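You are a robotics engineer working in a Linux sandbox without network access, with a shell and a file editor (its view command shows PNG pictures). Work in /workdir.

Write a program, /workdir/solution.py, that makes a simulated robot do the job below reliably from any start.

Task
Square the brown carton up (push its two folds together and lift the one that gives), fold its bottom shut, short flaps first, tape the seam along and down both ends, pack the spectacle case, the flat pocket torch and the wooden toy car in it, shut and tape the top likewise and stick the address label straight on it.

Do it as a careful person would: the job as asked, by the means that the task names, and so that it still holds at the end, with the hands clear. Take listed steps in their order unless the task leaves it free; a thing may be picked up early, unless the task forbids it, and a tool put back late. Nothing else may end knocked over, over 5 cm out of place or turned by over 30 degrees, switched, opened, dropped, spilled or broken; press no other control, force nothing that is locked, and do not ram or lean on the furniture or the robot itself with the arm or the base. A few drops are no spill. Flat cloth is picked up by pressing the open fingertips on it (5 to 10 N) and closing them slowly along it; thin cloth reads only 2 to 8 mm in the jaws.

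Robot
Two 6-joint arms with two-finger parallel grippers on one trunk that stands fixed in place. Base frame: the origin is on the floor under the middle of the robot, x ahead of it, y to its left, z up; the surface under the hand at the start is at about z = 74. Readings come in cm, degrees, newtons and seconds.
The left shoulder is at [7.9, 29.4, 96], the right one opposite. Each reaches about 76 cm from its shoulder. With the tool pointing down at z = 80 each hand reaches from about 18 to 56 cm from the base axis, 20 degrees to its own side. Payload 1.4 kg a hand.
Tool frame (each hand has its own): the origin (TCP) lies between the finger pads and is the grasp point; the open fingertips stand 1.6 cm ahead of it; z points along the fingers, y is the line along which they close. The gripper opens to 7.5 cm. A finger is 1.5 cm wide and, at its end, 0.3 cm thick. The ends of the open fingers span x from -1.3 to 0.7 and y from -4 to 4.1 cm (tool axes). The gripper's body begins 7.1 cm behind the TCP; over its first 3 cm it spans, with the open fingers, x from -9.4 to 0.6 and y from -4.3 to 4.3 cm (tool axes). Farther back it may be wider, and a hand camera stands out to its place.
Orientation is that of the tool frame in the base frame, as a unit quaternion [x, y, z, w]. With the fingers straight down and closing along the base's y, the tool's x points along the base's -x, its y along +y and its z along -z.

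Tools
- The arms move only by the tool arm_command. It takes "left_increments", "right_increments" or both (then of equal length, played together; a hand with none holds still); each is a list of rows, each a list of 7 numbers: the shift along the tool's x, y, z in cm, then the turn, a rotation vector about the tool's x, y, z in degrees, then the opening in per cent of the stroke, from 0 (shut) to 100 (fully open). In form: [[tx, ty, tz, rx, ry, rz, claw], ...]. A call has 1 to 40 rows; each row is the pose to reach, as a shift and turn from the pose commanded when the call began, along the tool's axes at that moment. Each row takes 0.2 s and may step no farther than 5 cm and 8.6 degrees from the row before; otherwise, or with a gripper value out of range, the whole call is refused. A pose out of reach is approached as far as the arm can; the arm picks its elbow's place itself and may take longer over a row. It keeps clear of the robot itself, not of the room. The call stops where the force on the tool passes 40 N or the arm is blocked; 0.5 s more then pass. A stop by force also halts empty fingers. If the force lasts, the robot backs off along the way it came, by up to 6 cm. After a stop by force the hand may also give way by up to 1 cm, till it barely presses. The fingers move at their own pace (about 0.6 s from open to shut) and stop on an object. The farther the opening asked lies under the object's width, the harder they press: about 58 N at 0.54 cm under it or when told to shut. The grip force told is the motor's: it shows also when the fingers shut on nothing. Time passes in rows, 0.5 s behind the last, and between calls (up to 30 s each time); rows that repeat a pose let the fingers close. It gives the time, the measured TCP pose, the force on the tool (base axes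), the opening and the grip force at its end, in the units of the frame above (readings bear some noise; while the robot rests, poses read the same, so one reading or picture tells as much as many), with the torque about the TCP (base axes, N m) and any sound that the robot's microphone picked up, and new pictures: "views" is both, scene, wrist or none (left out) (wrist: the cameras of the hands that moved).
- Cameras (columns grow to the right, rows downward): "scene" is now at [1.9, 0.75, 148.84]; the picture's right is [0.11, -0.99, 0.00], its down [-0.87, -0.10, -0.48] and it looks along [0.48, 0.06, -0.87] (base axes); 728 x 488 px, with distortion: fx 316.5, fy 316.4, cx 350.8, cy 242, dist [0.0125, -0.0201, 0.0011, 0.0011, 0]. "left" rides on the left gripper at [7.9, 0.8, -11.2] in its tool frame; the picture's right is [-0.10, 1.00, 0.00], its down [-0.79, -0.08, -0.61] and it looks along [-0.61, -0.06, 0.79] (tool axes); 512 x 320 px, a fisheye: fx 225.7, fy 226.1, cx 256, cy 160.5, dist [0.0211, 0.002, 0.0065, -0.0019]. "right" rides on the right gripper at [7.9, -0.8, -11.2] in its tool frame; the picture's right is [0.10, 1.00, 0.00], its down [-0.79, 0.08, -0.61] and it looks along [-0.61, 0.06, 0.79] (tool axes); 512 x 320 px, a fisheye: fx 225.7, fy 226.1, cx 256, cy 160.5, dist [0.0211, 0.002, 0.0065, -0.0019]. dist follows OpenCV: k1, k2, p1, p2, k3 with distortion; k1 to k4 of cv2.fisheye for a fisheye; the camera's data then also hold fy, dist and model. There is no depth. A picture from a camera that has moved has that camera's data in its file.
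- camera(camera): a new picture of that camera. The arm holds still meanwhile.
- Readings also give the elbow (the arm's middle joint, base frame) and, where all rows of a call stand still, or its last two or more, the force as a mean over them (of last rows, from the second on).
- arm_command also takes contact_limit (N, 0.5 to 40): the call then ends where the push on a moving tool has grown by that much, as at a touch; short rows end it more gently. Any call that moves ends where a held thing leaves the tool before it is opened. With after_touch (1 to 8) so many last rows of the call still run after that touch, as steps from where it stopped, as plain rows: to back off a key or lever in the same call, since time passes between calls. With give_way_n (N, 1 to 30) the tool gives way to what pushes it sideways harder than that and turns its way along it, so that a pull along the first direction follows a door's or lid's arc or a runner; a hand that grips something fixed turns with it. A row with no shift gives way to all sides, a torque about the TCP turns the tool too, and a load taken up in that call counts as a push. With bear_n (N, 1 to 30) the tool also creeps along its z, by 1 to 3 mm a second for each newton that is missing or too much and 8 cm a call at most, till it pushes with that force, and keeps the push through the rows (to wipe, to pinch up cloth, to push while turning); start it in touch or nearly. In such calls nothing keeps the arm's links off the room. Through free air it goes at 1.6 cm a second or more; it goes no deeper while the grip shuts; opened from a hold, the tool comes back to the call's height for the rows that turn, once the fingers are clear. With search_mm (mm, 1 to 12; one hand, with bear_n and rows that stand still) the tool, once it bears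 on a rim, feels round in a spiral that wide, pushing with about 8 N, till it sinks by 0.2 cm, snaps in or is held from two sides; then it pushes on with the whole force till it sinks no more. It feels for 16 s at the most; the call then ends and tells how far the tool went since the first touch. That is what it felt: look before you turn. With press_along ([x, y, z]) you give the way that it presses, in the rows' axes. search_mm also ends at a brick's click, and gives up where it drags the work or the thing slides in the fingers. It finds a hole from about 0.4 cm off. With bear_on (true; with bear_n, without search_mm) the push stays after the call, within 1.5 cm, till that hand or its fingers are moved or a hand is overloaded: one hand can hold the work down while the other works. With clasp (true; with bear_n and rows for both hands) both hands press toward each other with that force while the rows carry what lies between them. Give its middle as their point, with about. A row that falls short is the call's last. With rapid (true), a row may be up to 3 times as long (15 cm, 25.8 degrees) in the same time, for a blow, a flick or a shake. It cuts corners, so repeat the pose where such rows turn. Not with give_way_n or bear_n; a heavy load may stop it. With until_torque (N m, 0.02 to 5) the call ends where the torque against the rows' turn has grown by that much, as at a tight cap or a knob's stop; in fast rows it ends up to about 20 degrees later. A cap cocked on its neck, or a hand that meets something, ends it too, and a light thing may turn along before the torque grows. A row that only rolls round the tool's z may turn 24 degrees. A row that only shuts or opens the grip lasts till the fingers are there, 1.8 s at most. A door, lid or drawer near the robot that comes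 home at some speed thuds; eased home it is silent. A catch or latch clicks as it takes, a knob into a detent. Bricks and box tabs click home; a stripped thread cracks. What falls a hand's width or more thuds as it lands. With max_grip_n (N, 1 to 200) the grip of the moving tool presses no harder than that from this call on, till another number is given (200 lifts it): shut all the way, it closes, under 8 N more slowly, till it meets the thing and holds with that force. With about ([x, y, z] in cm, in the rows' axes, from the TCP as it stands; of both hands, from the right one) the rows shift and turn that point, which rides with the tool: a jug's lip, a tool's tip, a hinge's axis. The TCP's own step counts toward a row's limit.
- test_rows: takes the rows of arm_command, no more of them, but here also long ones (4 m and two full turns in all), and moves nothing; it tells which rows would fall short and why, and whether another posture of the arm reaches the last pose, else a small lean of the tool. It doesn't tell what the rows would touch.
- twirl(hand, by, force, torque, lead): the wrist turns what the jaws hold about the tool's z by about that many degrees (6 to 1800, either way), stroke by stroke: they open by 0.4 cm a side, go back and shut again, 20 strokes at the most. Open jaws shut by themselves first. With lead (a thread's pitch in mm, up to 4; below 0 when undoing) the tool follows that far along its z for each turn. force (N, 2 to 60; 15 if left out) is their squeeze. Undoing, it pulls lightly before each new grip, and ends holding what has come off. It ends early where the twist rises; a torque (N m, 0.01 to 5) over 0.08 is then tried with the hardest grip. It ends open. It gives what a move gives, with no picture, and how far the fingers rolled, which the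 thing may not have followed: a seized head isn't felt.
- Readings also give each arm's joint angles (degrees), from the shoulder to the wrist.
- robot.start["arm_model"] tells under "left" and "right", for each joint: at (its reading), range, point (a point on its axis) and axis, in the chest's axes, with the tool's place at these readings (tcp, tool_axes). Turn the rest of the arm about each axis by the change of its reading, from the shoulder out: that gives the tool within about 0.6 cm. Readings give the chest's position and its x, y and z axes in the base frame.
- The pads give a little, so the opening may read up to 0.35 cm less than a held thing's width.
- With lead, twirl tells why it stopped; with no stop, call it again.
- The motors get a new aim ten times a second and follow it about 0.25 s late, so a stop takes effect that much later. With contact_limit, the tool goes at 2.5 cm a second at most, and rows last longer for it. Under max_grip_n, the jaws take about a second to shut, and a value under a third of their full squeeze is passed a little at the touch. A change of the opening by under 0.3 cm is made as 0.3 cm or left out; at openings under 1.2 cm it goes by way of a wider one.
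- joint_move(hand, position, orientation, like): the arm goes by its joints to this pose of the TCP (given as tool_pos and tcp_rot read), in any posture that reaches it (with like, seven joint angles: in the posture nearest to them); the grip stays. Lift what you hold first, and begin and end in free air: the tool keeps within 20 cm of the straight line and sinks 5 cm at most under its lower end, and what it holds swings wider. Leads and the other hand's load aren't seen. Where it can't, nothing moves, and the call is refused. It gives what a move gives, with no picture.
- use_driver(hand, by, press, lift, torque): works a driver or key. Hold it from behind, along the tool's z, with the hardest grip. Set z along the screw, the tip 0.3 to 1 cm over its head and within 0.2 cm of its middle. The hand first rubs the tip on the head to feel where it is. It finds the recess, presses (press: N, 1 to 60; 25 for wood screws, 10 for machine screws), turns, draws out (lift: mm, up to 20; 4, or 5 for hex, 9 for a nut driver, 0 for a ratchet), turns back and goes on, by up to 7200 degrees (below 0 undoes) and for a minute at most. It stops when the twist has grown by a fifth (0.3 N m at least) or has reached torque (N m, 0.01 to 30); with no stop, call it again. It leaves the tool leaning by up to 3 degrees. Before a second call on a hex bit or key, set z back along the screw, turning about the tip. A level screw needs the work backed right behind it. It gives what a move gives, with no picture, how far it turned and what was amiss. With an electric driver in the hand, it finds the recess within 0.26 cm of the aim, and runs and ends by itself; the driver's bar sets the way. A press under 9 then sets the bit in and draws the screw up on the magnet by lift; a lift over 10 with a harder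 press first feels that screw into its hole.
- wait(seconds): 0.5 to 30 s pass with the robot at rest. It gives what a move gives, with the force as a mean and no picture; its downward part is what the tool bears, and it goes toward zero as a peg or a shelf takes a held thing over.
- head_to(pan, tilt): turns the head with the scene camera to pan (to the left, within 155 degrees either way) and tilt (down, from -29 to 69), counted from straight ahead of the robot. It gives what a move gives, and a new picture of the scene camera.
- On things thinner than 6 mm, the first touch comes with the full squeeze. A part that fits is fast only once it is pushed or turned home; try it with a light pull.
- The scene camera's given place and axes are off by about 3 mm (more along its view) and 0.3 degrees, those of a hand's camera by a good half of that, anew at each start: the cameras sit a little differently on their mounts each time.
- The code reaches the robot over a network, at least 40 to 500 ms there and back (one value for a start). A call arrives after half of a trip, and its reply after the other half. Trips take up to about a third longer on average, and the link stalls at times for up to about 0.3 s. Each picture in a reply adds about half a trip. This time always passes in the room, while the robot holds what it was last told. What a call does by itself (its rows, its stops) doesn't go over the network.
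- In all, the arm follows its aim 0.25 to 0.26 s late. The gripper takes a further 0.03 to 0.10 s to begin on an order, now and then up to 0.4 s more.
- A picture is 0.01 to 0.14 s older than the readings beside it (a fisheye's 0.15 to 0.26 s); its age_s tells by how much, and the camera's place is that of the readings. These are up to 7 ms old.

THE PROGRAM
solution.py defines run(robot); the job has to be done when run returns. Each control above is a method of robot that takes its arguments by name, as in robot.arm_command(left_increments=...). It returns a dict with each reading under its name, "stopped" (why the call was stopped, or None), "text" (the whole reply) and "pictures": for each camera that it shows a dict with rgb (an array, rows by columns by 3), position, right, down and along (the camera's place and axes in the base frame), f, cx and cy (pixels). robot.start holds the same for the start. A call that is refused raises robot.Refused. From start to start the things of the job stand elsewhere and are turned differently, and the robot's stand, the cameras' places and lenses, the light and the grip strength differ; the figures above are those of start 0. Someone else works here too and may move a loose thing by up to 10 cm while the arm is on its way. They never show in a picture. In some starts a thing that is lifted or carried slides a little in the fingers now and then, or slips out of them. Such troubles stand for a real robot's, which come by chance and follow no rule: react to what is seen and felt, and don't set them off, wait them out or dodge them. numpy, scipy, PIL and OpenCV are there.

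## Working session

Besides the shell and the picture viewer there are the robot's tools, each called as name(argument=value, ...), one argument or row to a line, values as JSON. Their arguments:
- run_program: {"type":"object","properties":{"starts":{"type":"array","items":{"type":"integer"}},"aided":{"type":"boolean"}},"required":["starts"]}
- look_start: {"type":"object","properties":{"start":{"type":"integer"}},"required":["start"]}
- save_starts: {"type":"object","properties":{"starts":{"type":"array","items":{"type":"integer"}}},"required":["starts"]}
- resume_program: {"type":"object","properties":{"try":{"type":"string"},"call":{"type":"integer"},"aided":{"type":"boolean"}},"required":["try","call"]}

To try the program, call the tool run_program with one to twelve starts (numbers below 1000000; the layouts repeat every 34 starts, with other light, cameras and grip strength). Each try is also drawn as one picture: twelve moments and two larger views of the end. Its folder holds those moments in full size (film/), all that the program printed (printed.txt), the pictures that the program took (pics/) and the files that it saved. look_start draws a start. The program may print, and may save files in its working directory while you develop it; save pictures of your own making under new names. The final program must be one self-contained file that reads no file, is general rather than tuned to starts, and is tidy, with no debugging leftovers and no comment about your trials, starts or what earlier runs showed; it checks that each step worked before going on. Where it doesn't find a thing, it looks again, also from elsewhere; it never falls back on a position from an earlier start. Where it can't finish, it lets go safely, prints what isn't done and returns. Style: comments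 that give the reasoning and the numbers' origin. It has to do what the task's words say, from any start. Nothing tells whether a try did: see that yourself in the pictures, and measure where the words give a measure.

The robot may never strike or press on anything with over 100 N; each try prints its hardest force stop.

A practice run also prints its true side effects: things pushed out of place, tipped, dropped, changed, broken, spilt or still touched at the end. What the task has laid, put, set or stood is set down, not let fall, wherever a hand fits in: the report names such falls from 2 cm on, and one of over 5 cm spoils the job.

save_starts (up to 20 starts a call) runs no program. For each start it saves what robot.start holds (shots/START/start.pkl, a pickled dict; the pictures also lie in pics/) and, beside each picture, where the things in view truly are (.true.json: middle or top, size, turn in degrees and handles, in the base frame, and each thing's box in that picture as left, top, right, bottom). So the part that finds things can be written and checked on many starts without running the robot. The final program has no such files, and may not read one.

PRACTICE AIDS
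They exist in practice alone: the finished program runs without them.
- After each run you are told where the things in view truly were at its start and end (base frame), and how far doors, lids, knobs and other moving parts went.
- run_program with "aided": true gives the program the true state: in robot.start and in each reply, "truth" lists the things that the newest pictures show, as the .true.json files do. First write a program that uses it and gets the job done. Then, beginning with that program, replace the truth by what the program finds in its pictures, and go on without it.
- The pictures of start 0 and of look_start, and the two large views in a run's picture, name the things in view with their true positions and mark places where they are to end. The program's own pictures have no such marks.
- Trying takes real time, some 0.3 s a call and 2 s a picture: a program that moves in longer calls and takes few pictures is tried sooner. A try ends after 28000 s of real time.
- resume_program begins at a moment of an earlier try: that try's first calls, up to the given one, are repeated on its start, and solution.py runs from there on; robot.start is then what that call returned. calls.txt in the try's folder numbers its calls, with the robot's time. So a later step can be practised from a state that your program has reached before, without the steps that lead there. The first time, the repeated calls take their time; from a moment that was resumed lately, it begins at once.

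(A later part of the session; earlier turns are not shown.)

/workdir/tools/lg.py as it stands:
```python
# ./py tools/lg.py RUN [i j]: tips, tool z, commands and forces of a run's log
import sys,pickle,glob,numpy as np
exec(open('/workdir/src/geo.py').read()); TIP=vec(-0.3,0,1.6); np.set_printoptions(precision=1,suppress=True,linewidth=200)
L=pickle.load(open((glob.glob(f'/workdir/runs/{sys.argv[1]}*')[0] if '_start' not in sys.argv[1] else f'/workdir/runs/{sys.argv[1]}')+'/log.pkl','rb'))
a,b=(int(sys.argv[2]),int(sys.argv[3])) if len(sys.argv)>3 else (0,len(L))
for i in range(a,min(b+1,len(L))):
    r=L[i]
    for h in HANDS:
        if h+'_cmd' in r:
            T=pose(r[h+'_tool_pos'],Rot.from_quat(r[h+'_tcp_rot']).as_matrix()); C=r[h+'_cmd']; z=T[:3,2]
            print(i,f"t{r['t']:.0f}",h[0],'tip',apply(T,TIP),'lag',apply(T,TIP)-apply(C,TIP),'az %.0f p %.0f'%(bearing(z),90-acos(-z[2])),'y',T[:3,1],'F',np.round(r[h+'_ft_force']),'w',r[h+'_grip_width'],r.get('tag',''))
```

```bash
cd /workdir && for s in 0 1 3 17 22 20 7; do n=$(grep -o "== hold_short_flaps #[0-9]*" runs/076_start$s/printed.txt | head -1 | grep -o "[0-9]*$"); echo "start $s"; ./py tools/lg.py 076_start$s $n $((n+10)) | cut -c1-130; done; cat tools/tr.py
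```

```text
start 0
235 t458 r tip [ 46.8 -28.8  91.6] lag [ 0.7 -0.2  1.1] az -50 p 54 y [-0.8 -0.7  0. ] F [ 0. -1.  5.] w 0.0 hold_short_flaps
236 t461 l tip [ 46.3 -14.6  97.3] lag [-0.   0.1  0.4] az -57 p -0 y [0.7 0.5 0.5] F [0. 1. 0.] w 0.28 
237 t463 r tip [ 46.  -27.5 102.9] lag [ 0.2 -0.1 -0.1] az -49 p 54 y [-0.8 -0.7  0. ] F [-1. -0. -1.] w 0.0 
238 t467 l tip [ 44.2 -16.2  94.9] lag [ 0.  -0.2  1.6] az -58 p -2 y [0.2 0.2 1. ] F [-2.  1.  6.] w 0.28 
240 t470 r tip [ 51.4 -25.4  99.4] lag [ 0.1 -0.2  0.2] az -30 p 65 y [-0.8  0.4 -0.4] F [2. 2. 1.] w 0.0 
241 t472 r tip [ 50.9 -25.1  94.4] lag [ 0.4 -0.4  1.3] az -31 p 65 y [-0.8  0.5 -0.4] F [-1.  4. 14.] w 0.0 
242 t473 l tip [ 44.4 -16.   94.6] lag [-0.  -0.1  0.6] az -58 p -1 y [0.3 0.2 0.9] F [ 5. -7. -1.] w 1.58 
243 t475 l tip [ 41.4 -11.5  94.2] lag [-0.  -0.2  0.1] az -58 p 12 y [0.4 0.  0.9] F [-0. -1. -2.] w 1.58 
244 t476 r tip [ 50.6 -25.1  92.5] lag [ 1.2 -0.8  2.3] az -31 p 66 y [-0.8  0.5 -0.4] F [-3.  3. 22.] w 0.0 
start 1
181 t392 r tip [ 47.6 -28.4  91.5] lag [0.9 0.  1.3] az -26 p 49 y [-0.7 -0.6 -0.3] F [1. 0. 7.] w 0.0 hold_short_flaps
182 t394 l tip [ 46.3 -14.8  97. ] lag [-0.   0.1  0.3] az -56 p -1 y [0.7 0.5 0.5] F [1. 1. 3.] w 0.26 
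183 t396 r tip [ 46.7 -26.7 103.1] lag [ 0.1  0.1 -0.2] az -26 p 47 y [-0.7 -0.6 -0.3] F [ 0. -1. -1.] w 0.0 
184 t400 l tip [ 44.4 -16.   93.9] lag [0.  0.1 0.8] az -57 p -2 y [0.2 0.2 1. ] F [0. 2. 5.] w 0.26 
186 t405 r tip [ 50.9 -25.1  99.2] lag [ 0.1 -0.   0. ] az -30 p 65 y [ 0.5  0.9 -0. ] F [-4. -1. -1.] w 0.0 
187 t407 r tip [ 50.3 -25.2  94.6] lag [ 0.2 -0.1  1.1] az -31 p 66 y [ 0.5  0.9 -0. ] F [-5. -0. 14.] w 0.0 
188 t409 l tip [ 44.6 -16.   94.5] lag [0.1 0.1 0.8] az -57 p -2 y [0.2 0.2 0.9] F [ 3. -3.  0.] w 1.54 
189 t410 l tip [ 41.5 -11.4  93.7] lag [-0.  0.  0.] az -57 p 11 y [0.4 0.  0.9] F [-0. -2. -2.] w 1.56 
190 t412 r tip [ 50.2 -25.1  92.5] lag [1.2 0.  1.6] az -30 p 66 y [ 0.5  0.9 -0. ] F [-3.  2. 24.] w 0.0 
start 3
125 t291 r tip [ 46.9 -29.   91.6] lag [ 0.7 -0.3  1. ] az -51 p 54 y [-0.7 -0.7  0. ] F [ 2. -0.  6.] w 0.0 hold_short_flaps
126 t294 l tip [ 46.7 -14.7  97.4] lag [-0.3 -0.2  0.2] az -59 p -0 y [0.7 0.5 0.5] F [-1.  1.  0.] w 0.26 
127 t296 r tip [ 45.8 -27.2 102.6] lag [-0.1  0.2 -0.4] az -49 p 55 y [-0.8 -0.7  0. ] F [-2. -2. -1.] w 0.0 
128 t299 l tip [ 44.4 -16.2  94.1] lag [-0.1 -0.2  0.1] az -58 p 0 y [0.2 0.1 1. ] F [ 1.  0. -0.] w 0.26 
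130 t302 r tip [ 50.8 -24.6  99.1] lag [ 0.1  0.1 -0.1] az -30 p 65 y [-0.8  0.5 -0.4] F [-3. -1. -1.] w 0.0 
131 t304 r tip [ 50.3 -24.4  93.9] lag [ 0.3 -0.   0.4] az -28 p 66 y [-0.8  0.5 -0.4] F [-3.  1.  4.] w 0.0 
132 t306 l tip [ 44.7 -15.8  93.8] lag [-0.1  0.  -0.7] az -58 p 2 y [0.3 0.2 0.9] F [-0. -2. -2.] w 1.58 
133 t308 l tip [ 42.  -11.4  94.6] lag [ 0.1 -0.1  0. ] az -57 p 12 y [0.4 0.  0.9] F [ 1. -1. -2.] w 1.55 
134 t309 r tip [ 50.1 -24.4  92. ] lag [ 1.1 -0.4  1.4] az -28 p 67 y [-0.8  0.5 -0.4] F [-0.  2. 13.] w 0.0 
start 17
188 t416 r tip [ 46.7 -28.9  91.7] lag [ 0.6 -0.1  1. ] az -51 p 54 y [-0.7 -0.7  0. ] F [0. 1. 8.] w 0.0 hold_short_flaps
189 t419 l tip [ 46.8 -14.7  97.6] lag [-0.2 -0.2  0.3] az -58 p -0 y [0.7 0.5 0.5] F [ 0. -0.  1.] w 0.26 
190 t421 r tip [ 45.9 -27.4 102.9] lag [ 0.  -0.  -0.1] az -49 p 54 y [-0.8 -0.7  0. ] F [-1. -2. -1.] w 0.0 
191 t425 l tip [ 44.6 -16.3  94.8] lag [-0.1 -0.2  0.8] az -58 p -0 y [0.2 0.1 1. ] F [0. 0. 2.] w 0.26 
193 t428 r tip [ 50.6 -25.4  99.3] lag [-0.   0.   0.1] az -30 p 65 y [-0.8  0.4 -0.4] F [-3. -2. -1.] w 0.0 
194 t430 r tip [ 50.3 -25.1  94.5] lag [ 0.3 -0.   1.3] az -29 p 66 y [-0.8  0.5 -0.4] F [-2.  6. 17.] w 0.0 
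195 t432 l tip [ 44.8 -16.   94.4] lag [ 0.   0.  -0.2] az -57 p 1 y [0.3 0.1 1. ] F [ 1. -3. -2.] w 1.57 
196 t434 l tip [ 41.8 -11.5  94.7] lag [-0.1 -0.1  0. ] az -58 p 13 y [ 0.4 -0.   0.9] F [ 1. -1. -2.] w 1.57 
197 t435 r tip [ 49.8 -25.1  92.4] lag [ 0.8 -0.4  1.9] az -31 p 67 y [-0.8  0.5 -0.4] F [-4.  6. 26.] w 0.0 
start 22
143 t409 r tip [ 43.5 -30.2  92. ] lag [ 0.6 -0.2  1.2] az -52 p 54 y [-0.8 -0.6  0. ] F [2. 0. 9.] w 0.0 hold_short_flaps
144 t412 l tip [ 43.9 -15.4  98.2] lag [ 0.  -0.2  1.2] az -60 p -2 y [0.7 0.5 0.5] F [ 2. -3.  2.] w 0.27 
145 t414 r tip [ 42.7 -28.5 102.8] lag [ 0.   0.  -0.2] az -51 p 55 y [-0.8 -0.6  0. ] F [ 0.  0. -2.] w 0.0 
146 t418 l tip [ 41.6 -16.8  96.1] lag [-0.  -0.3  2.3] az -60 p -5 y [0.2 0.2 0.9] F [-2.  3.  9.] w 0.27 
148 t425 r tip [ 47.3 -27.   99.3] lag [-0.  -0.   0.1] az -30 p 65 y [ 0.5  0.9 -0. ] F [ 2. -0.  0.] w 0.0 
149 t427 r tip [ 47.5 -27.   95. ] lag [ 0.9 -0.   1.6] az -28 p 64 y [0.5 0.9 0. ] F [-5.  1. 23.] w 0.0 
150 t429 l tip [ 41.9 -16.8  96.5] lag [ 0.2 -0.3  2.1] az -60 p -4 y [0.2 0.2 0.9] F [ 5. -6.  6.] w 1.52 
151 t431 l tip [ 38.9 -12.3  95.5] lag [-0.  -0.5  1.1] az -60 p 10 y [0.4 0.  0.9] F [ 1. -1.  1.] w 1.56 
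152 t433 r tip [ 46.8 -25.9  92.4] lag [1.4 1.  1.5] az -24 p 67 y [0.5 0.9 0. ] F [-3.  2. 24.] w 0.0 
start 20
168 t382 r tip [ 46.7 -28.9  91.6] lag [ 0.6 -0.3  1. ] az -50 p 54 y [-0.7 -0.7  0. ] F [2. 0. 8.] w 0.0 hold_short_flaps
169 t384 l tip [ 46.5 -14.6  97.3] lag [0.1 0.1 0.5] az -56 p -1 y [0.7 0.5 0.5] F [0. 1. 4.] w 0.28 
170 t386 r tip [ 45.8 -27.3 103. ] lag [-0.1  0.  -0. ] az -49 p 54 y [-0.8 -0.7  0. ] F [ 0. -0. -1.] w 0.0 
171 t390 l tip [ 44.2 -16.1  95.3] lag [-0.2 -0.2  2. ] az -57 p -5 y [0.2 0.2 1. ] F [-2.  4. 10.] w 0.28 
173 t396 r tip [ 50.4 -26.2  99.2] lag [-0.  -0.1  0.1] az -30 p 65 y [ 0.5  0.9 -0. ] F [3. 1. 0.] w 0.0 
174 t398 r tip [ 50.1 -26.3  95.2] lag [ 0.3 -0.3  1.7] az -29 p 65 y [0.5 0.9 0. ] F [-4.  2. 25.] w 0.0 
175 t399 l tip [ 44.5 -16.2  95.9] lag [-0.1 -0.3  2. ] az -57 p -5 y [0.2 0.2 1. ] F [-2.  3.  3.] w 1.56 
start 7
262 t595 r tip [ 47.  -29.   91.8] lag [ 0.8 -0.   1.1] az -50 p 54 y [-0.7 -0.7  0. ] F [ 1.  1. 12.] w 0.0 hold_short_flaps
263 t598 l tip [ 46.5 -14.6  97.4] lag [ 0.  -0.   0.6] az -57 p -1 y [0.7 0.5 0.5] F [ 2. -1.  2.] w 0.27 
264 t600 r tip [ 46.  -27.3 102.9] lag [ 0.2  0.  -0.1] az -49 p 54 y [-0.8 -0.7  0. ] F [2. 2. 0.] w 0.0 
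265 t604 l tip [ 44.2 -16.3  95.8] lag [-0.2 -0.3  2.4] az -58 p -5 y [0.2 0.2 0.9] F [-3.  3. 10.] w 0.27 
267 t610 r tip [ 50.6 -26.2  99.4] lag [-0.1  0.1  0.2] az -30 p 65 y [ 0.5  0.9 -0. ] F [-3. -1. -1.] w 0.0 
268 t612 r tip [ 50.6 -26.2  95. ] lag [0.5 0.1 1.7] az -28 p 65 y [0.5 0.9 0. ] F [-4.  1. 24.] w 0.0 
269 t614 l tip [ 44.5 -16.   96.1] lag [-0.  -0.2  2.1] az -57 p -6 y [0.2 0.2 1. ] F [-1.  2.  1.] w 1.57 
# ./py tools/tr.py RUN [i j]: carton truth at each scene picture
import sys,pickle,glob
L=pickle.load(open((glob.glob(f'/workdir/runs/{sys.argv[1]}*')[0] if '_start' not in sys.argv[1] else f'/workdir/runs/{sys.argv[1]}')+'/log.pkl','rb'))
a,b=(int(sys.argv[2]),int(sys.argv[3])) if len(sys.argv)>3 else (0,len(L))
for i in range(a,min(b+1,len(L))):
    t={x['name'].replace('brown carton ',''):x for x in L[i].get('truth') or []}
    c=t.get('brown carton'); g=lambda k:round(t[k]['now']) if k in t else '-'
    if len(sys.argv)>4:
        for n in sys.argv[4:]:
            for k,x in t.items():
                if n in k: print(i,k,x.get('centre'),x.get('yaw'),x.get('tilt'))
    elif c and 'left_cmd' not in L[i] and 'right_cmd' not in L[i]: print(i,c.get('centre'),c.get('yaw'),c.get('tilt'),'walls',*[g(k+' wall') for k in('left','back','right')],'bot',*[g(k+' bottom flap') for k in('left','right','front','back')],'top',*[g(k+' top flap') for k in('left','right','front','back')],L[i].get('tag',''))
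```

```bash
cd /workdir && for s in 0 1 3 17 22 20 7; do n=$(grep -o "== hold_short_flaps #[0-9]*" runs/076_start$s/printed.txt | head -1 | grep -o "[0-9]*$"); echo "start $s"; ./py tools/tr.py 076_start$s $((n-8)) $((n+16)) | cut -c1-130; done
```

```text
start 0
232 [39.5, -27.0, 87.2] -56.0 90 walls 89 91 89 bot 51 75 -17 5 top 0 - -2 0 
239 [38.6, -27.6, 87.4] -57.0 86 walls 88 92 88 bot 88 89 -18 73 top 0 - 0 0 
245 [38.4, -28.1, 87.1] -57.0 90 walls 89 91 89 bot 90 90 -18 90 top 0 1 - 0 
248 [38.2, -28.3, 87.1] -58.0 90 walls 89 91 89 bot 86 88 -18 51 top 0 - 2 1 finish_long_flap
250 [38.2, -28.3, 87.1] -58.0 90 walls 89 91 89 bot 86 88 -18 51 top 0 - 2 1 
start 1
178 [39.2, -27.6, 87.1] -58.0 90 walls 91 89 91 bot 52 72 -17 1 top 0 - -2 1 
185 [38.6, -27.6, 87.4] -58.0 90 walls 88 92 88 bot 88 89 -17 75 top 0 - 1 1 
191 [38.9, -27.6, 87.1] -57.0 90 walls 89 91 89 bot 90 90 -17 90 top 0 0 - 3 
194 [38.7, -27.8, 87.1] -58.0 90 walls 89 91 89 bot 86 88 -17 51 top 0 - 0 1 finish_long_flap
196 [38.7, -27.8, 87.1] -58.0 90 walls 89 91 89 bot 86 88 -17 51 top 0 - 0 1 
start 3
122 [38.6, -27.2, 87.1] -56.0 88 walls 87 93 87 bot 50 70 -18 -2 top -1 - 0 1 
129 [39.0, -27.6, 87.2] -55.0 87 walls 88 92 88 bot 88 89 -18 72 top -1 - -1 1 
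135 [38.9, -27.4, 87.1] -56.0 90 walls 88 92 88 bot 90 90 -18 90 top -1 1 - 0 
138 [38.9, -27.6, 87.1] -57.0 90 walls 88 92 88 bot 85 89 -18 50 top -1 - 1 0 finish_long_flap
140 [38.9, -27.6, 87.1] -57.0 90 walls 88 92 88 bot 85 89 -18 50 top -1 - 1 0 
start 17
185 [39.5, -27.3, 87.2] -56.0 90 walls 88 92 88 bot 51 77 -18 2 top -1 - -2 1 
192 [38.9, -27.7, 87.1] -58.0 86 walls 88 92 88 bot 88 89 -18 73 top -1 - 0 1 
198 [38.5, -27.6, 87.1] -57.0 90 walls 88 92 88 bot 90 90 -18 90 top -1 1 - 1 
201 [38.4, -27.8, 87.1] -60.0 90 walls 88 92 88 bot 85 89 -18 51 top -1 - 1 1 finish_long_flap
203 [38.4, -27.8, 87.1] -60.0 90 walls 88 92 88 bot 85 89 -18 51 top -1 - 1 1 
start 22
140 [35.8, -27.8, 87.1] -59.0 90 walls 87 93 87 bot 48 76 -17 -3 top -1 - - 1 
147 [35.6, -28.1, 87.4] -59.0 89 walls 88 92 88 bot 88 89 -18 69 top -1 - 1 1 
153 [35.2, -27.3, 87.1] -57.0 90 walls 89 91 89 bot 90 90 -18 90 top -1 1 - 1 
156 [34.9, -27.5, 87.1] -59.0 90 walls 89 91 89 bot 86 88 -18 51 top -1 - 2 1 finish_long_flap
158 [34.9, -27.5, 87.1] -59.0 90 walls 89 91 89 bot 86 88 -18 51 top -1 - 2 1 
start 20
165 [39.1, -27.0, 87.1] -57.0 90 walls 90 90 90 bot 52 76 -16 -1 top 0 - -1 1 
172 [37.9, -27.7, 87.7] -59.0 89 walls 88 92 88 bot 88 89 -17 70 top 0 - 3 0 
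176 [38.0, -28.1, 87.1] -59.0 90 walls 89 91 - bot 88 89 -17 66 top 0 - 4 0 
start 7
259 [39.5, -27.0, 87.2] -57.0 90 walls 88 92 88 bot 51 73 -18 0 top -1 - -1 1 
266 [38.3, -28.2, 87.7] -59.0 87 walls 88 - 88 bot 88 89 -18 69 top -1 1 3 0 
270 [38.8, -28.7, 87.1] -57.0 90 walls 90 - 90 bot - 88 - - top -1 1 1 - 
```

```bash
cd /workdir && for s in 17 22 0; do echo "--- $s"; awk '/== shut_end/{p=1} p' runs/076_start$s/printed.txt | cut -c1-170 | grep -v "^ *$" | head -48; done
```

```text
--- 17
== shut_end #219 t503 cpu25
   seen [ 46.5 -22.1  87. ] -54 90 moved [-0. -0.] err [-0.4  0.  -0. ] 1 true shear [89.3] tilt 90
   seen [ 46.3 -21.9  87. ] -55 90 moved [-0.1  0.1] err [-0.6  0.4 -0. ] 0 true shear [89.5] tilt 90
   dark 9 82 jut 0 204
== press_long_flaps #233 t528 cpu26
  plan -0.2 hold the carton for the tape (9, 20, -95, -45) l mate@3=0.6
   centre 1.3 1.02 -0.1 0.16
   centre -0.4 1.04 -0.1 0.17
   centre 0.0 0.97 0.5 0.16
   heard 269 snap
== draw_tape #271 t606 cpu27
   seen [ 46.5 -22.2  87. ] -53 90 moved [ 0.1 -0.3] err [-0.6  0.2 -0. ] 1 true shear [] tilt 90
   seen [ 46.5 -22.2  87. ] -53 90 moved [0. 0.] err [-0.6  0.3 -0. ] 1 true shear [89.7] tilt 90
   seen [ 46.5 -22.   87. ] -54 90 moved [0.1 0.2] err [-0.6  0.6 -0. ] 0 true shear [89.7] tilt 90
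   dark 8 77 jut 0 201
== press_long_flaps #293 t654 cpu29
   centre 1.8 0.98 -1.2 0.00
  !! margin 297 right -1.5 [-22.  50. -76.  59.  57. -23.] go
   centre -0.2 0.97 -1.2 0.00
   centre 0.2 1.06 -2.6 0.00
   heard 329 rip, snap
== draw_tape #331 t732 cpu30
   seen [ 46.7 -22.4  87. ] -52 90 moved [ 0.2 -0.3] err [-0.5  0.3 -0. ] 1 true shear [] tilt 90
== tape_seam #341 t758 cpu31
   seen [ 46.7 -22.4  87. ] -53 90 moved [ 0. -0.] err [-0.5  0.2 -0. ] 0 true shear [89.6] tilt 90
   tape 229 2291
== lay_over #348 t782 cpu32
   seen [ 47.6 -21.9  82.3] -50 90 moved [-0.3 -0.4] err [-0.6 -0.   0. ] 0 true shear [89.6] tilt 180
   seen [ 47.6 -21.9  82.3] -50 90 moved [0. 0.] err [-0.6 -0.   0. ] 0 true shear [89.6] tilt 180
== stand_up #356 t802 cpu33
   seen [ 46.1 -23.1  79.4] -58 90 moved [ 0.1 -0.1] err [-0.5  0.1 -0. ] -1 true shear [89.6] tilt 90
   seen [ 45.6 -23.1  79.4] -56 90 moved [-0.4 -0.1] err [-0.5  0.3  0.2] 0 true shear [] tilt 90
== turn_over #363 t815 cpu34
== moved spectacle case #378 t842 cpu35
   seen [ 46.2 -23.8  79.4] -59 90 moved [ 0.5 -0.7] err [-0.3  0.1  0.2] -1 true shear [89.6] tilt 90
#392 t869 r [ 49.5 -22.1  77.9] e [ 0.4 -0.2  0.7] 1 F [-2.  0.  6.] w 5.15  the right forearm leant on something, up to 5 N
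#393 t870 r [ 49.5 -22.1  77.8] e [ 0.4 -0.2  0.8] 1 F [-4. -1.  8.] w 5.15  the right forearm leant on something, up to 8 N
#394 t872 r [ 50.  -22.   77.7] e [ 0.9 -0.1  0.7] 2 F [-2.  1.  3.] w 6.14  the right forearm leant on something, up to 11 N
#395 t876 r [ 45.  -22.5  97.4] e [ 0.  -0.  -0.1] 1 F [-2. -0. -1.] w 6.14  the right forearm leant on something, up to 8 N
== pack_good spectacle case #396 t876 cpu36
== moved flat pocket torch #412 t910 cpu38
   seen [ 46.7 -23.   79.4] -63 90 moved [0.5 0.8] err [-0.2  0.1  0.2] 0 true shear [89.6] tilt 90
== pack_good flat pocket torch #431 t945 cpu39
   seen [ 47.  -23.4  79.4] -64 90 moved [ 0.3 -0.3] err [-0.3  0.1  0.2] -1 true shear [89.6] tilt 90
#444 t971 r [ 46.9 -24.1  82.8] e [2.7 1.4 4.8] 9 F [-2. -0.  3.] w 3.36 stopped in row 12 (right hand): the force on the tool passed its limit at 52 N (the readin stoppe
FAILED Stopped('a move was stopped: stopped in row 12 (right hand): the force on the tool passed its limit at 52 N (the readings are from after the stop); the commanded p
--- 22
== shut_end #174 t508 cpu35
   seen [ 46.9 -21.7  87. ] -51 90 moved [ 0.1 -0.1] err [-0.1 -0.8 -0. ] 1 true shear [88.1] tilt 90
   seen [ 46.9 -21.6  87. ] -52 90 moved [ 0.1 -0.1] err [-0.2 -0.6 -0. ] 0 true shear [88.2] tilt 90
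   dark 4 53 jut 0 148
== press_long_flaps #190 t538 cpu36
   centre 1.8 0.61 0.0 0.11
  !! margin 194 right -1.5 [-21.  51. -76.  60.  58. -24.] go
   centre -0.1 0.80 -0.2 0.07
   centre -0.1 0.76 0.7 0.14
   heard 229 snap
== draw_tape #231 t633 cpu37
   seen [ 46.2 -17.7  87. ] -54 90 moved [-0.7  3.9] err [-0.1 -0.9 -0. ] 0 true shear [] tilt 90
   seen [ 46.4 -17.6  87. ] -55 90 moved [0.2 0.1] err [ 0.  -0.7 -0. ] -1 true shear [88.2] tilt 90
   seen [ 46.3 -17.5  87. ] -55 90 moved [0.1 0.2] err [-0.1 -0.5 -0. ] -1 true shear [88.1] tilt 90
   dark 0 117 jut 0 132
== press_long_flaps #252 t687 cpu39
  plan -4.0 hold the carton for the tape (9, 20, -110, -90) l reach@0=-0.7
FAILED Failed('found no way to hold the carton for the tape') ['tape_seam:2146', 'draw_tape:2070', 'pin_plan:2057']
--- 0
== shut_end #266 t541 cpu43
   seen [ 47.1 -21.7  87. ] -48 90 moved [0.1 0.1] err [ 0.2  0.2 -0. ] 0 true shear [90.2] tilt 90
   seen [ 47.2 -21.7  87. ] -48 90 moved [0.2 0.1] err [ 0.2  0.3 -0. ] 0 true shear [90.2] tilt 90
   dark 4 74 jut 23 131
== press_long_flaps #279 t563 cpu45
   centre 1.5 0.76 0.2 0.11
  !! margin 283 right -1.5 [-20.  52. -76.  62.  60. -27.] go
   centre 2.8 0.40 1.3 0.00
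   centre 2.8 0.75 1.2 0.09
   heard 315 snap, rip
#317 t632 r [ 33.   -0.6 108.5] e [-0.7  1.4 -0.7] 8 F [-4.  4. -5.] w 2.17  the left forearm leant on something, up to 5 N
   heard 320 snap
#321 t641 r [ 34.5  -2.4 118.6] e [-0.4 -0.1 -0.9] 3 F [-2. -2. -7.] w 2.17  the left forearm leant on something, up to 7 N
  !! margin 322 left -2.7 [-31.  70. -76.  57. -59.  -4.] draw_tape
#322 t642 l [ 48.  -11.4  98.1] e [ 0.1  0.3 -0.8] 1 F [ 0. -0.  0.] w 0.0  left hand out of reach, approached as far as the arm can: row 5 (row 5: the arm is stretched; 
== draw_tape #322 t642 cpu46
  !! margin 330 left -1.1 [-27.  66. -70.  56. -57.  -3.] park
   seen [ 48.  -22.2  87. ] -46 90 moved [ 0.8 -0.6] err [ 0.2  0.1 -0. ] 1 true shear [] tilt 90
   seen [ 48.2 -22.2  87. ] -46 90 moved [0.2 0.1] err [ 0.3  0.2 -0. ] 1 true shear [90.2] tilt 90
   seen [ 48.1 -22.2  87. ] -46 90 moved [0.1 0.1] err [ 0.2  0.3 -0. ] 1 true shear [90.2] tilt 90
   dark 4 74 jut 31 133
== press_long_flaps #344 t690 cpu47
   centre 1.1 0.85 0.2 0.00
  !! margin 348 right -1.5 [-20.  53. -76.  63.  61. -30.] go
#348 t705 r [ 60.6 -34.9 107.9] e [-4.4  3.3  1.4] 25 F [-1. -0. -6.] w 2.17 stopped in row 10 (right hand): the force on the tool passed its limit at 40 N (the readin st
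FAILED Stopped('a move was stopped: stopped in row 10 (right hand): the force on the tool passed its limit at 40 N (the readings are from after the stop); the commanded p
```

```bash
cd /workdir && for s in 0 1 3 17 22; do n=$(grep -o "== shut_end #[0-9]*" runs/076_start$s/printed.txt | head -1 | grep -o "[0-9]*$"); echo "start $s"; ./py tools/tr.py 076_start$s $((n-19)) $((n+1)) | cut -c1-100;  ./py tools/lg.py 076_start$s $((n-13)) $((n-3)) | cut -c1-130; done
```

```text
start 0
248 [38.2, -28.3, 87.1] -58.0 90 walls 89 91 89 bot 86 88 -18 51 top 0 - 2 1 finish_long_flap
250 [38.2, -28.3, 87.1] -58.0 90 walls 89 91 89 bot 86 88 -18 51 top 0 - 2 1 
253 [38.8, -27.8, 87.2] -57.0 88 walls 89 91 89 bot 86 88 -21 51 top 0 - 1 1 
256 [40.3, -27.7, 87.9] -55.0 91 walls 90 90 90 bot 88 88 69 50 top 0 - 1 1 
262 [39.5, -26.8, 87.1] -51.0 90 walls 92 88 92 bot 90 90 90 50 top 0 1 0 - 
265 [40.9, -27.4, 87.1] -48.0 90 walls 90 90 90 bot 87 88 53 50 top 0 - 0 1 finish_long_flap
254 t501 l tip [ 33.1 -22.1  97.5] lag [-0.  -0.   0.1] az -58 p -0 y [0.8 0.5 0.3] F [ 1. -2.  0.] w 0.25 
255 t507 l tip [ 39.5 -18.   95.1] lag [-0.1 -0.2  1.1] az -57 p -3 y [ 0.3  0.1 -1. ] F [-1.  1.  2.] w 0.25 
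257 t511 r tip [ 47.7 -28.1  99.5] lag [-0.2 -0.   0.4] az -29 p 65 y [0.5 0.9 0. ] F [-3. -0. -1.] w 0.0 
258 t513 r tip [ 47.8 -27.9  94.5] lag [0.5 0.1 1.4] az -29 p 64 y [0.5 0.9 0. ] F [-1.  1. 19.] w 0.0 
259 t514 l tip [ 39.4 -18.1  94.9] lag [ 0.  -0.1  0.4] az -57 p -1 y [ 0.2  0.1 -1. ] F [ 3. -3. -0.] w 1.55 
260 t516 l tip [ 36.6 -13.5  94.4] lag [ 0.2 -0.  -0. ] az -56 p 11 y [ 0.2  0.3 -0.9] F [ 0. -1. -1.] w 1.58 
261 t517 r tip [ 46.9 -27.3  92.3] lag [0.6 0.6 1.7] az -28 p 68 y [0.5 0.9 0. ] F [-5.  2. 28.] w 0.0 
263 t530 r tip [ 48.  -28.1  99.5] lag [0.1 0.  0.3] az -29 p 65 y [0.5 0.9 0. ] F [-2. -0. -1.] w 0.0 
start 1
194 [38.7, -27.8, 87.1] -58.0 90 walls 89 91 89 bot 86 88 -17 51 top 0 - 0 1 finish_long_flap
196 [38.7, -27.8, 87.1] -58.0 90 walls 89 91 89 bot 86 88 -17 51 top 0 - 0 1 
199 [39.0, -27.6, 87.2] -59.0 90 walls 88 92 88 bot 86 88 -19 51 top 0 - 0 1 
202 [39.1, -27.2, 88.5] -58.0 95 walls 90 90 - bot 88 88 68 51 top 0 0 0 2 
208 [39.3, -26.9, 87.1] -59.0 90 walls 88 92 - bot 90 90 90 51 top 0 0 -1 2 
211 [40.3, -26.8, 87.1] -57.0 90 walls 88 92 - bot 88 88 52 51 top 0 0 -1 2 finish_long_flap
200 t437 l tip [ 32.9 -22.   97.6] lag [-0.1  0.2  0. ] az -56 p -0 y [0.8 0.5 0.3] F [-1.  2.  1.] w 0.26 
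201 t442 l tip [ 39.7 -17.8  95.4] lag [-0.1 -0.   1.1] az -57 p -1 y [ 0.2  0.1 -1. ] F [-1.  1.  3.] w 0.26 
203 t447 r tip [ 46.6 -27.7  99.2] lag [-0.   0.1  0. ] az -30 p 65 y [ 0.5  0.9 -0. ] F [-2. -0. -1.] w 0.0 
204 t449 r tip [ 46.  -27.8  94.2] lag [ 0.  -0.   0.7] az -31 p 66 y [ 0.5  0.9 -0. ] F [-0.  1. 13.] w 0.0 
205 t450 l tip [ 39.5 -17.8  94.3] lag [-0.   0.1 -0.6] az -56 p 2 y [ 0.2  0.2 -0.9] F [ 2. -2. -3.] w 1.58 
206 t452 l tip [ 36.6 -13.4  95. ] lag [ 0. -0.  0.] az -57 p 13 y [ 0.2  0.4 -0.9] F [ 1. -2. -1.] w 1.56 
207 t453 r tip [ 46.  -27.7  92.4] lag [ 1.1 -0.   1.4] az -31 p 66 y [ 0.5  0.9 -0. ] F [-3.  1. 24.] w 0.0 
209 t466 r tip [ 46.7 -27.8  99.2] lag [0.1 0.  0.1] az -30 p 65 y [ 0.5  0.9 -0. ] F [-3. -1. -1.] w 0.0 
start 3
138 [38.9, -27.6, 87.1] -57.0 90 walls 88 92 88 bot 85 89 -18 50 top -1 - 1 0 finish_long_flap
140 [38.9, -27.6, 87.1] -57.0 90 walls 88 92 88 bot 85 89 -18 50 top -1 - 1 0 
143 [38.7, -27.7, 87.2] -56.0 89 walls 88 92 88 bot 85 89 -17 50 top -1 - 1 0 
146 [38.5, -27.9, 87.7] -57.0 90 walls 90 90 90 bot 89 89 73 47 top -1 - 1 -1 
152 [38.5, -27.5, 87.1] -56.0 90 walls 90 90 90 bot 90 90 90 47 top -1 1 0 - 
155 [39.3, -27.3, 87.1] -54.0 90 walls 90 90 90 bot 88 87 52 47 top -1 - 0 1 finish_long_flap
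144 t334 l tip [ 33.4 -21.4  97.8] lag [-0.1 -0.1  0.2] az -59 p -0 y [0.8 0.5 0.3] F [ 1. -2.  0.] w 0.26 
145 t340 l tip [ 39.6 -17.3  93.5] lag [0.2 0.1 0.2] az -56 p -2 y [ 0.2  0.1 -1. ] F [-1.  0.  3.] w 0.26 
147 t344 r tip [ 45.8 -28.3  99.2] lag [-0.1  0.   0. ] az -59 p 66 y [0.9 0.5 0. ] F [-4. -1. -1.] w 0.0 
148 t346 r tip [ 45.8 -28.2  94. ] lag [ 0.2 -0.1  0.4] az -61 p 65 y [ 0.9  0.5 -0. ] F [-1.  1.  8.] w 0.0 
149 t348 l tip [ 39.4 -17.4  93.8] lag [ 0.1  0.1 -0.1] az -57 p -2 y [ 0.3  0.2 -0.9] F [ 2. -1. -2.] w 1.58 
150 t349 l tip [ 36.4 -13.   93.8] lag [ 0.  -0.1 -0.1] az -57 p 10 y [ 0.2  0.3 -0.9] F [ 0. -1. -0.] w 1.58 
151 t350 r tip [ 45.9 -28.   92.2] lag [ 0.9 -0.1  1. ] az -61 p 66 y [ 0.9  0.5 -0. ] F [-0.  0. 17.] w 0.0 
153 t363 r tip [ 45.9 -28.4  99.2] lag [-0.1 -0.1 -0. ] az -60 p 65 y [0.9 0.5 0. ] F [-2. -0. -2.] w 0.0 
start 17
201 [38.4, -27.8, 87.1] -60.0 90 walls 88 92 88 bot 85 89 -18 51 top -1 - 1 1 finish_long_flap
203 [38.4, -27.8, 87.1] -60.0 90 walls 88 92 88 bot 85 89 -18 51 top -1 - 1 1 
206 [38.2, -28.0, 87.2] -60.0 88 walls 88 92 88 bot 85 89 -18 50 top -1 - 1 1 
209 [39.6, -27.4, 87.9] -56.0 91 walls 90 90 90 bot 89 88 71 48 top -1 - 1 1 
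215 [39.6, -27.1, 87.1] -56.0 90 walls 89 91 89 bot 90 90 90 48 top -1 1 1 - 
218 [40.2, -26.9, 87.1] -55.0 90 walls 89 91 89 bot 88 88 52 48 top -1 - 1 1 finish_long_flap
207 t462 l tip [ 33.  -21.6  97.9] lag [-0.2 -0.2  0.1] az -58 p -1 y [0.8 0.5 0.3] F [ 0. -1.  1.] w 0.26 
208 t467 l tip [ 39.5 -17.4  94.8] lag [-0.2 -0.1  1.1] az -57 p -2 y [ 0.2  0.1 -1. ] F [-1. -0.  2.] w 0.26 
210 t472 r tip [ 46.4 -27.9  99.1] lag [-0.1 -0.  -0. ] az -59 p 65 y [0.9 0.5 0. ] F [-0. -0. -0.] w 0.0 
211 t474 r tip [ 46.2 -27.7  94.3] lag [ 0.1 -0.   0.6] az -61 p 66 y [ 0.9  0.5 -0. ] F [ 0.  1. 11.] w 0.0 
212 t476 l tip [ 39.4 -17.5  94.4] lag [-0.2 -0.1  0.2] az -57 p -1 y [ 0.3  0.2 -0.9] F [ 1. -2. -1.] w 1.57 
213 t477 l tip [ 36.5 -12.9  94.2] lag [-0.  -0.1 -0. ] az -57 p 12 y [ 0.2  0.3 -0.9] F [ 2. -1. -2.] w 1.57 
214 t478 r tip [ 46.3 -27.7  92.7] lag [ 0.8 -0.3  1.4] az -61 p 66 y [ 0.9  0.5 -0. ] F [-2.  1. 22.] w 0.0 
216 t492 r tip [ 46.4 -27.9  99.2] lag [-0.1  0.   0.1] az -60 p 65 y [0.9 0.5 0. ] F [-2. -0. -1.] w 0.0 
start 22
156 [34.9, -27.5, 87.1] -59.0 90 walls 89 91 89 bot 86 88 -18 51 top -1 - 2 1 finish_long_flap
158 [34.9, -27.5, 87.1] -59.0 90 walls 89 91 89 bot 86 88 -18 51 top -1 - 2 1 
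161 [34.9, -27.5, 87.2] -58.0 90 walls 89 91 89 bot 86 88 -17 50 top -1 - 2 1 
164 [39.9, -27.1, 89.4] -53.0 95 walls 90 90 - bot 88 88 68 50 top -1 - 0 7 
170 [39.5, -25.8, 87.1] -54.0 90 walls 88 92 - bot 90 90 90 50 top 0 - 0 5 
173 [40.6, -26.0, 87.1] -52.0 90 walls 88 92 - bot 89 89 52 50 top 0 1 0 5 finish_long_flap
162 t462 l tip [ 30.5 -22.1  97.7] lag [0.  0.  0.1] az -60 p -0 y [0.8 0.5 0.3] F [-1.  0.  1.] w 0.27 
163 t468 l tip [ 36.8 -18.5  96.3] lag [ 0.1 -0.1  2.9] az -59 p -7 y [ 0.3  0.1 -0.9] F [-4.  2. 11.] w 0.27 
165 t473 r tip [ 47.6 -28.6  99.3] lag [-0.1 -0.   0.2] az -59 p 65 y [0.9 0.5 0. ] F [-1. -0.  1.] w 0.0 
166 t476 r tip [ 47.5 -28.8  94.9] lag [ 0.1 -0.5  1.4] az -61 p 64 y [ 0.9  0.5 -0. ] F [-3.  1. 22.] w 0.0 
167 t478 l tip [ 37.1 -18.7  95.8] lag [ 0.4 -0.2  2. ] az -58 p -4 y [ 0.3  0.1 -0.9] F [ 3. -6.  4.] w 1.56 
168 t480 l tip [ 33.9 -13.9  93.8] lag [ 0.2 -0.   0.1] az -58 p 11 y [ 0.2  0.3 -0.9] F [ 0. -0. -1.] w 1.6 
169 t482 r tip [ 47.  -28.2  92.4] lag [ 0.2 -0.1  1.4] az -63 p 66 y [ 0.9  0.5 -0. ] F [-2.  1. 24.] w 0.0 
171 t495 r tip [ 47.8 -28.6  99.4] lag [0.1 0.  0.2] az -60 p 65 y [ 0.9  0.5 -0. ] F [-2. -0. -2.] w 0.0 
```

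```bash
cd /workdir && cat tools/taperips.py | head -30; ./py tools/taperips.py 076 | cut -c1-250; ./py tools/tape.py 076_start17 235 271 | cut -c1-150; ls runs/076_start17/pics | sed -n 1,200p | tr '\n' ' ' | cut -c1-1500
```

```text
# every move with the gun in contact: true lateral, lean and whether it ripped
import sys,subprocess,re,glob,os,pickle
for d in sorted(glob.glob('/workdir/runs/07[2-9]_*')+glob.glob('/workdir/runs/064_*')):
    run=os.path.basename(d)
    if len(sys.argv)>1 and not run.startswith(sys.argv[1]): continue
    if not os.path.exists(d+'/log.pkl'): continue
    L=pickle.load(open(d+'/log.pkl','rb'))
    ends=[i for i,l in enumerate(L) if l.get('tag')=='draw_tape']
    for e in ends:
        a=max([i for i,l in enumerate(L[:e]) if l.get('tag')=='press_long_flaps'] or [max(0,e-45)])+2
        out=subprocess.run(['/workdir/py','/workdir/tools/tape.py',run,str(a),str(e)],capture_output=True,text=True).stdout
        last=None; cells=[]
        for l in out.split('\n'):
            m=re.search(r'^(\d+) R .*TRUE \[\s*(\S+)\s+(\S+)\s+(\S+?)\s*\] lean (\S+) yaw (\S+) tip (\S+)',l)
            if not m: continue
            s,n,z=map(float,m.groups()[1:4]); rip='rip' in l.split(' L ')[-1]; snap='snap' in l
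            if last is None or abs(s-last[0])+abs(z-last[1])>1.5 or rip or snap:
                cells.append(f"{s:.0f},{z:.0f}:{n:+.1f}/{m.group(5)}/t{m.group(7)}"+('R' if rip else '')+('S' if snap else '')); last=(s,z)
        print(run,a,' '.join(cells))
076_start0 281 -8,4:+0.8/14/t3 -3,1:+0.5/43/t1R -4,1:-1.4/26/t0R 5,1:+0.1/32/t3R 5,2:+2.5/15/t13 6,4:+3.1/16/t13 5,2:+3.5/12/t16 -1,1:+3.0/6/t15 2,1:+2.4/-5/t12 6,1:+1.1/-21/t13 8,1:+1.3/-50/t10 11,1:+1.2/-51/t10RS 13,-0:+1.0/-48/t10 13,-1:+0.2/-48/t
076_start17 235 -6,4:+1.0/17/t2 -15,-6:-0.6/17/t2 -12,-6:-1.1/11/t0 -13,-2:-0.6/16/t1 -12,-0:-0.5/16/t1 -9,2:-0.2/22/t2 -9,1:-0.3/20/t2R -1,1:-1.0/5/t0R 4,1:-0.5/-2/t1R 4,1:-0.4/-17/t1R 6,1:+0.1/-32/t2R 8,1:+0.1/-49/t2R 10,1:-0.0/-48/t2R 13,-1:+0.1/-
076_start17 295 -6,4:+1.3/17/t2 -15,-6:-0.6/17/t2 -12,-6:-0.9/11/t0 -12,-2:-0.2/16/t1R -12,-0:-0.6/16/t1 -12,1:-0.7/18/t1R -9,2:+0.1/23/t2 -9,1:-0.3/21/t2R -1,1:-0.9/4/t0R 4,1:-0.3/-3/t2R 4,1:-0.9/-18/t2R 6,1:-0.5/-32/t3R 8,1:-0.6/-48/t3R 10,1:-0.8/-
076_start22 192 -10,4:+1.2/11/t-0 -18,-5:-1.1/11/t-1 -13,-6:-0.8/10/t-1 -13,-2:-1.0/11/t-1 -13,-1:-1.0/11/t-1 -12,0:-1.0/12/t-1 -10,1:-0.4/17/t-0 -9,1:-0.4/14/t-0R -4,1:-0.7/-0/t-0R 1,1:-0.4/-8/t1R 3,1:-0.4/-22/t1R 5,1:-0.1/-36/t2R 6,1:-0.3/-51/t2R 7
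076_start3 173 -8,4:+0.3/11/t-2 -17,-5:+0.2/10/t-1 -13,-5:-0.2/7/t-2R -12,-1:+0.1/10/t-2 -13,-0:+0.1/9/t-2R -10,1:+0.1/13/t-2 -8,1:-0.1/14/t-2R -3,1:-0.6/-2/t-3R 2,1:-0.6/-9/t-3R 5,1:-0.7/-21/t-4R 7,1:-0.6/-35/t-4R 8,1:-0.3/-49/t-4R 10,1:-0.2/-50/t-4
235 R roller [-10.1   0.1   3.8] lean 8 F [-4. -3. -1.] TRUE [-6.5  1.   3.8] lean 17 yaw 2 tip 2 box [-0.7 -0.1] -0 L 0.4 16 
237 R roller [-18.7  -1.3  -5.6] lean 8 F [-5. -3. -3.] TRUE [-15.   -0.6  -5.7] lean 17 yaw 1 tip 2 box [-0.7 -0.1] -0 L 0.4 17 
238 R roller [-15.5  -2.   -5.3] lean 3 F [-9. -1. -4.] TRUE [-12.5  -1.1  -5.8] lean 11 yaw 2 tip 0 box [-0.6 -0.2] -0 L 0.4 16 
239 R roller [-15.6  -1.5  -5.3] lean 8 F [ 0.  2. -6.] TRUE [-12.6  -0.6  -5.4] lean 16 yaw 0 tip 1 box [-0.6 -0.2] -0 L 0.4 16 
240 R roller [-15.6  -1.5  -1.7] lean 8 F [-1.  1. -6.] TRUE [-12.6  -0.6  -1.8] lean 16 yaw 0 tip 1 box [-0.6 -0.2] -0 L 0.4 16 
241 R roller [-15.6  -1.5  -1.4] lean 8 F [ 0.  0. -6.] TRUE [-12.6  -0.7  -1.4] lean 16 yaw 1 tip 1 box [-0.6 -0.2] -0 L 0.4 16 
242 R roller [-15.6  -1.4  -0.9] lean 8 F [-1.  1. -6.] TRUE [-12.6  -0.5  -0.9] lean 16 yaw 1 tip 1 box [-0.6 -0.2] -0 L 0.4 16 
243 R roller [-15.6  -1.4  -0.5] lean 8 F [ 0.  1. -6.] TRUE [-12.5  -0.5  -0.5] lean 17 yaw 1 tip 1 box [-0.6 -0.2] -0 L 0.4 16 
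244 R roller [-15.4  -1.3   0. ] lean 8 F [ 0.  1. -4.] TRUE [-12.5  -0.5  -0. ] lean 16 yaw 1 tip 1 box [-0.6 -0.2] -0 L 0.4 17 
245 R roller [-14.8  -1.5   0.5] lean 9 F [-3.  0. -2.] TRUE [-11.8  -0.6   0.7] lean 18 yaw 2 tip 1 box [-0.6 -0.2] -0 L 0.4 16 
246 R roller [-12.5  -1.1   1.1] lean 13 F [-0. -0. -4.] TRUE [-9.4 -0.2  1.5] lean 22 yaw 1 tip 2 box [-0.6 -0.2] -0 L 0.4 16 
247 R roller [-12.3  -1.2   0.7] lean 11 F [-1.  0.  2.] TRUE [-8.8 -0.3  1.1] lean 20 yaw 1 tip 2 box [-0.6 -0.2] -0 L 0.4 17  rip
248 R roller [-11.   -1.7   1. ] lean 7 F [-3. -1.  5.] TRUE [-7.5 -0.7  1.2] lean 16 yaw -0 tip 1 box [-0.6 -0.2] -0 L 0.4 17 
250 R roller [-4.5 -2.   1.9] lean -4 F [-2. -0.  6.] TRUE [-1.3 -1.   1.2] lean 5 yaw 4 tip 0 box [-0.6 -0.2] -0 L 0.4 17  rip, rip, rip, rip
251 R roller [ 0.7 -1.9  2.6] lean -10 F [-1. -2.  4.] TRUE [ 3.5 -0.5  1.2] lean -2 yaw 1 tip 1 box [-0.6 -0.2] -0 L 0.4 16  rip
252 L roller [ 0.7 -1.9  2.6] lean -10 F [-1.  0.  4.] TRUE [ 3.5 -0.5  1.2] lean -2 yaw 1 tip 1 box [-0.6 -0.2] -0 L 5.4 -0 
253 L roller [ 0.7 -1.9  2.6] lean -10 F [-1.  0.  3.] TRUE [ 3.5 -0.5  1.2] lean -2 yaw 1 tip 1 box [-0.6 -0.2] -0 L 4.1 0 
254 L roller [ 0.8 -1.9  2.6] lean -10 F [-0. -1.  3.] TRUE [ 3.5 -1.   1.2] lean -3 yaw 2 tip 1 box [-0.6  0.3] -0 L 0.4 21 
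255 L roller [ 0.8 -1.9  2.5] lean -10 F [-1.  0.  3.] TRUE [ 3.5 -1.   1.2] lean -3 yaw 2 tip 1 box [-0.6  0.3] -0 L 0.4 21 
256 L roller [ 0.8 -1.9  2.6] lean -10 F [ 0. -1.  4.] TRUE [ 3.5 -1.   1.2] lean -3 yaw 2 tip 1 box [-0.6  0.3] -0 L 0.5 21 
258 R roller [ 2.4 -1.4  3.3] lean -24 F [-1. -2.  2.] TRUE [ 4.5 -0.4  1.2] lean -17 yaw 1 tip 1 box [-0.6  0.3] -0 L 0.5 20  rip
259 R roller [ 4.6 -0.8  3.6] lean -37 F [-1. -0.  2.] TRUE [5.9 0.1 1.1] lean -32 yaw 1 tip 2 box [-0.6  0.3] -0 L 0.5 20  rip
260 R roller [ 6.2 -0.4  3.6] lean -51 F [-1.  1.  1.] TRUE [6.5 0.1 1.1] lean -47 yaw 1 tip 2 box [-0.6  0.3] -0 L 0.5 21 
261 R roller [ 7.9 -0.3  3.6] lean -52 F [-1.  2.  0.] TRUE [8.2 0.1 1.2] lean -49 yaw 1 tip 2 box [-0.6  0.3] -0 L 0.5 20  rip
262 R roller [ 8.7 -0.4  3.5] lean -52 F [-1.  1. -0.] TRUE [ 8.9 -0.1  1.2] lean -49 yaw 1 tip 2 box [-0.6  0.3] -0 L 0.5 21 
263 R roller [ 9.7 -0.4  3.5] lean -52 F [-2.  2.  1.] TRUE [10.  -0.   1.1] lean -48 yaw 1 tip 2 box [-0.6  0.3] -0 L 0.5 20  rip
264 R roller [10.5 -0.5  3.5] lean -52 F [-1.  1. -1.] TRUE [10.8 -0.2  1.1] lean -48 yaw 0 tip 2 box [-0.6  0.3] -0 L 0.5 19 
265 R roller [12.7 -0.5  1.9] lean -48 F [-1.  1. -5.] TRUE [13.1  0.1 -0.6] lean -44 yaw 0 tip 3 box [-0.6  0.3] -0 L 0.5 20 
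266 R roller [11.4 -1.2  1.2] lean -50 F [ 5. -1. -3.] TRUE [12.7 -1.1 -1.4] lean -45 yaw -1 tip 1 box [-1.1  0.1] 1 L 0.5 20  rip
267 R roller [11.6 -0.7  1.7] lean -52 F [ 2.  1. -4.] TRUE [12.7 -0.6 -0.8] lean -48 yaw -1 tip 2 box [-1.1  0.1] 1 L 0.5 19 
268 R roller [11.6 -0.6 -2.3] lean -52 F [ 4.  1. -3.] TRUE [12.8 -0.6 -4.9] lean -47 yaw -1 tip 2 box [-1.1  0.1] 1 L 0.5 19  rip
269 R roller [11.4 -0.9 -2.2] lean -44 F [ 3. -0. -6.] TRUE [13.  -0.5 -4.8] lean -40 yaw 0 tip 2 box [-1.1  0.1] 1 L 0.5 19  snap
270 R roller [17.3 -0.9  6.3] lean -22 F [ 1.  0. -4.] TRUE [19.2 -0.7  3.9] lean -17 yaw 1 tip 0 box [-1.1  0.1] 1 L 0.5 18 
271 L roller [17.4 -0.8  6.4] lean -22 F [-1.  1. -6.] TRUE [18.9 -0.4  3.7] lean -18 yaw 1 tip 0 box [-1.  -0.1] 1 L 5.1 -0 
000_left.json 000_left.png 000_right.json 000_right.png 000_scene.json 000_scene.png 004_scene.json 004_scene.png 007_left.json 007_left.png 014_scene.json 014_scene.png 023_scene.json 023_scene.png 025_right.json 025_right.png 043_scene.json 043_scene.png 077_scene.json 077_scene.png 081_scene.json 081_scene.png 085_scene.json 085_scene.png 104_scene.json 104_scene.png 108_scene.json 108_scene.png 112_scene.json 112_scene.png 141_scene.json 141_scene.png 144_scene.json 144_scene.png 150_scene.json 150_scene.png 152_scene.json 152_scene.png 165_scene.json 165_scene.png 167_scene.json 167_scene.png 176_scene.json 176_scene.png 178_scene.json 178_scene.png 183_scene.json 183_scene.png 185_scene.json 185_scene.png 194_scene.json 194_scene.png 196_scene.json 196_scene.png 200_scene.json 200_scene.png 202_scene.json 202_scene.png 205_scene.json 205_scene.png 208_scene.json 208_scene.png 215_scene.json 215_scene.png 222_scene.json 222_scene.png 232_scene.json 232_scene.png 234_scene.json 234_scene.png 237_scene.json 237_scene.png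 240_scene.json 240_scene.png 250_scene.json 250_scene.png 253_right.json 253_right.png 260_scene.json 260_scene.png 264_scene.json 264_scene.png 265_scene.json 265_scene.png 268_scene.json 268_scene.png 281_scene.json 281_scene.png 289_scene.json 289_scene.png 313_scene.json 313_scene.png 315_right.json 315_right.png 321_scene.json 321_scene.png 325_scene.json 325_scene.png 326_scene.json 326_scene.png 329_scene.json 329_scene.png 342_scene.json 342_scene.
```

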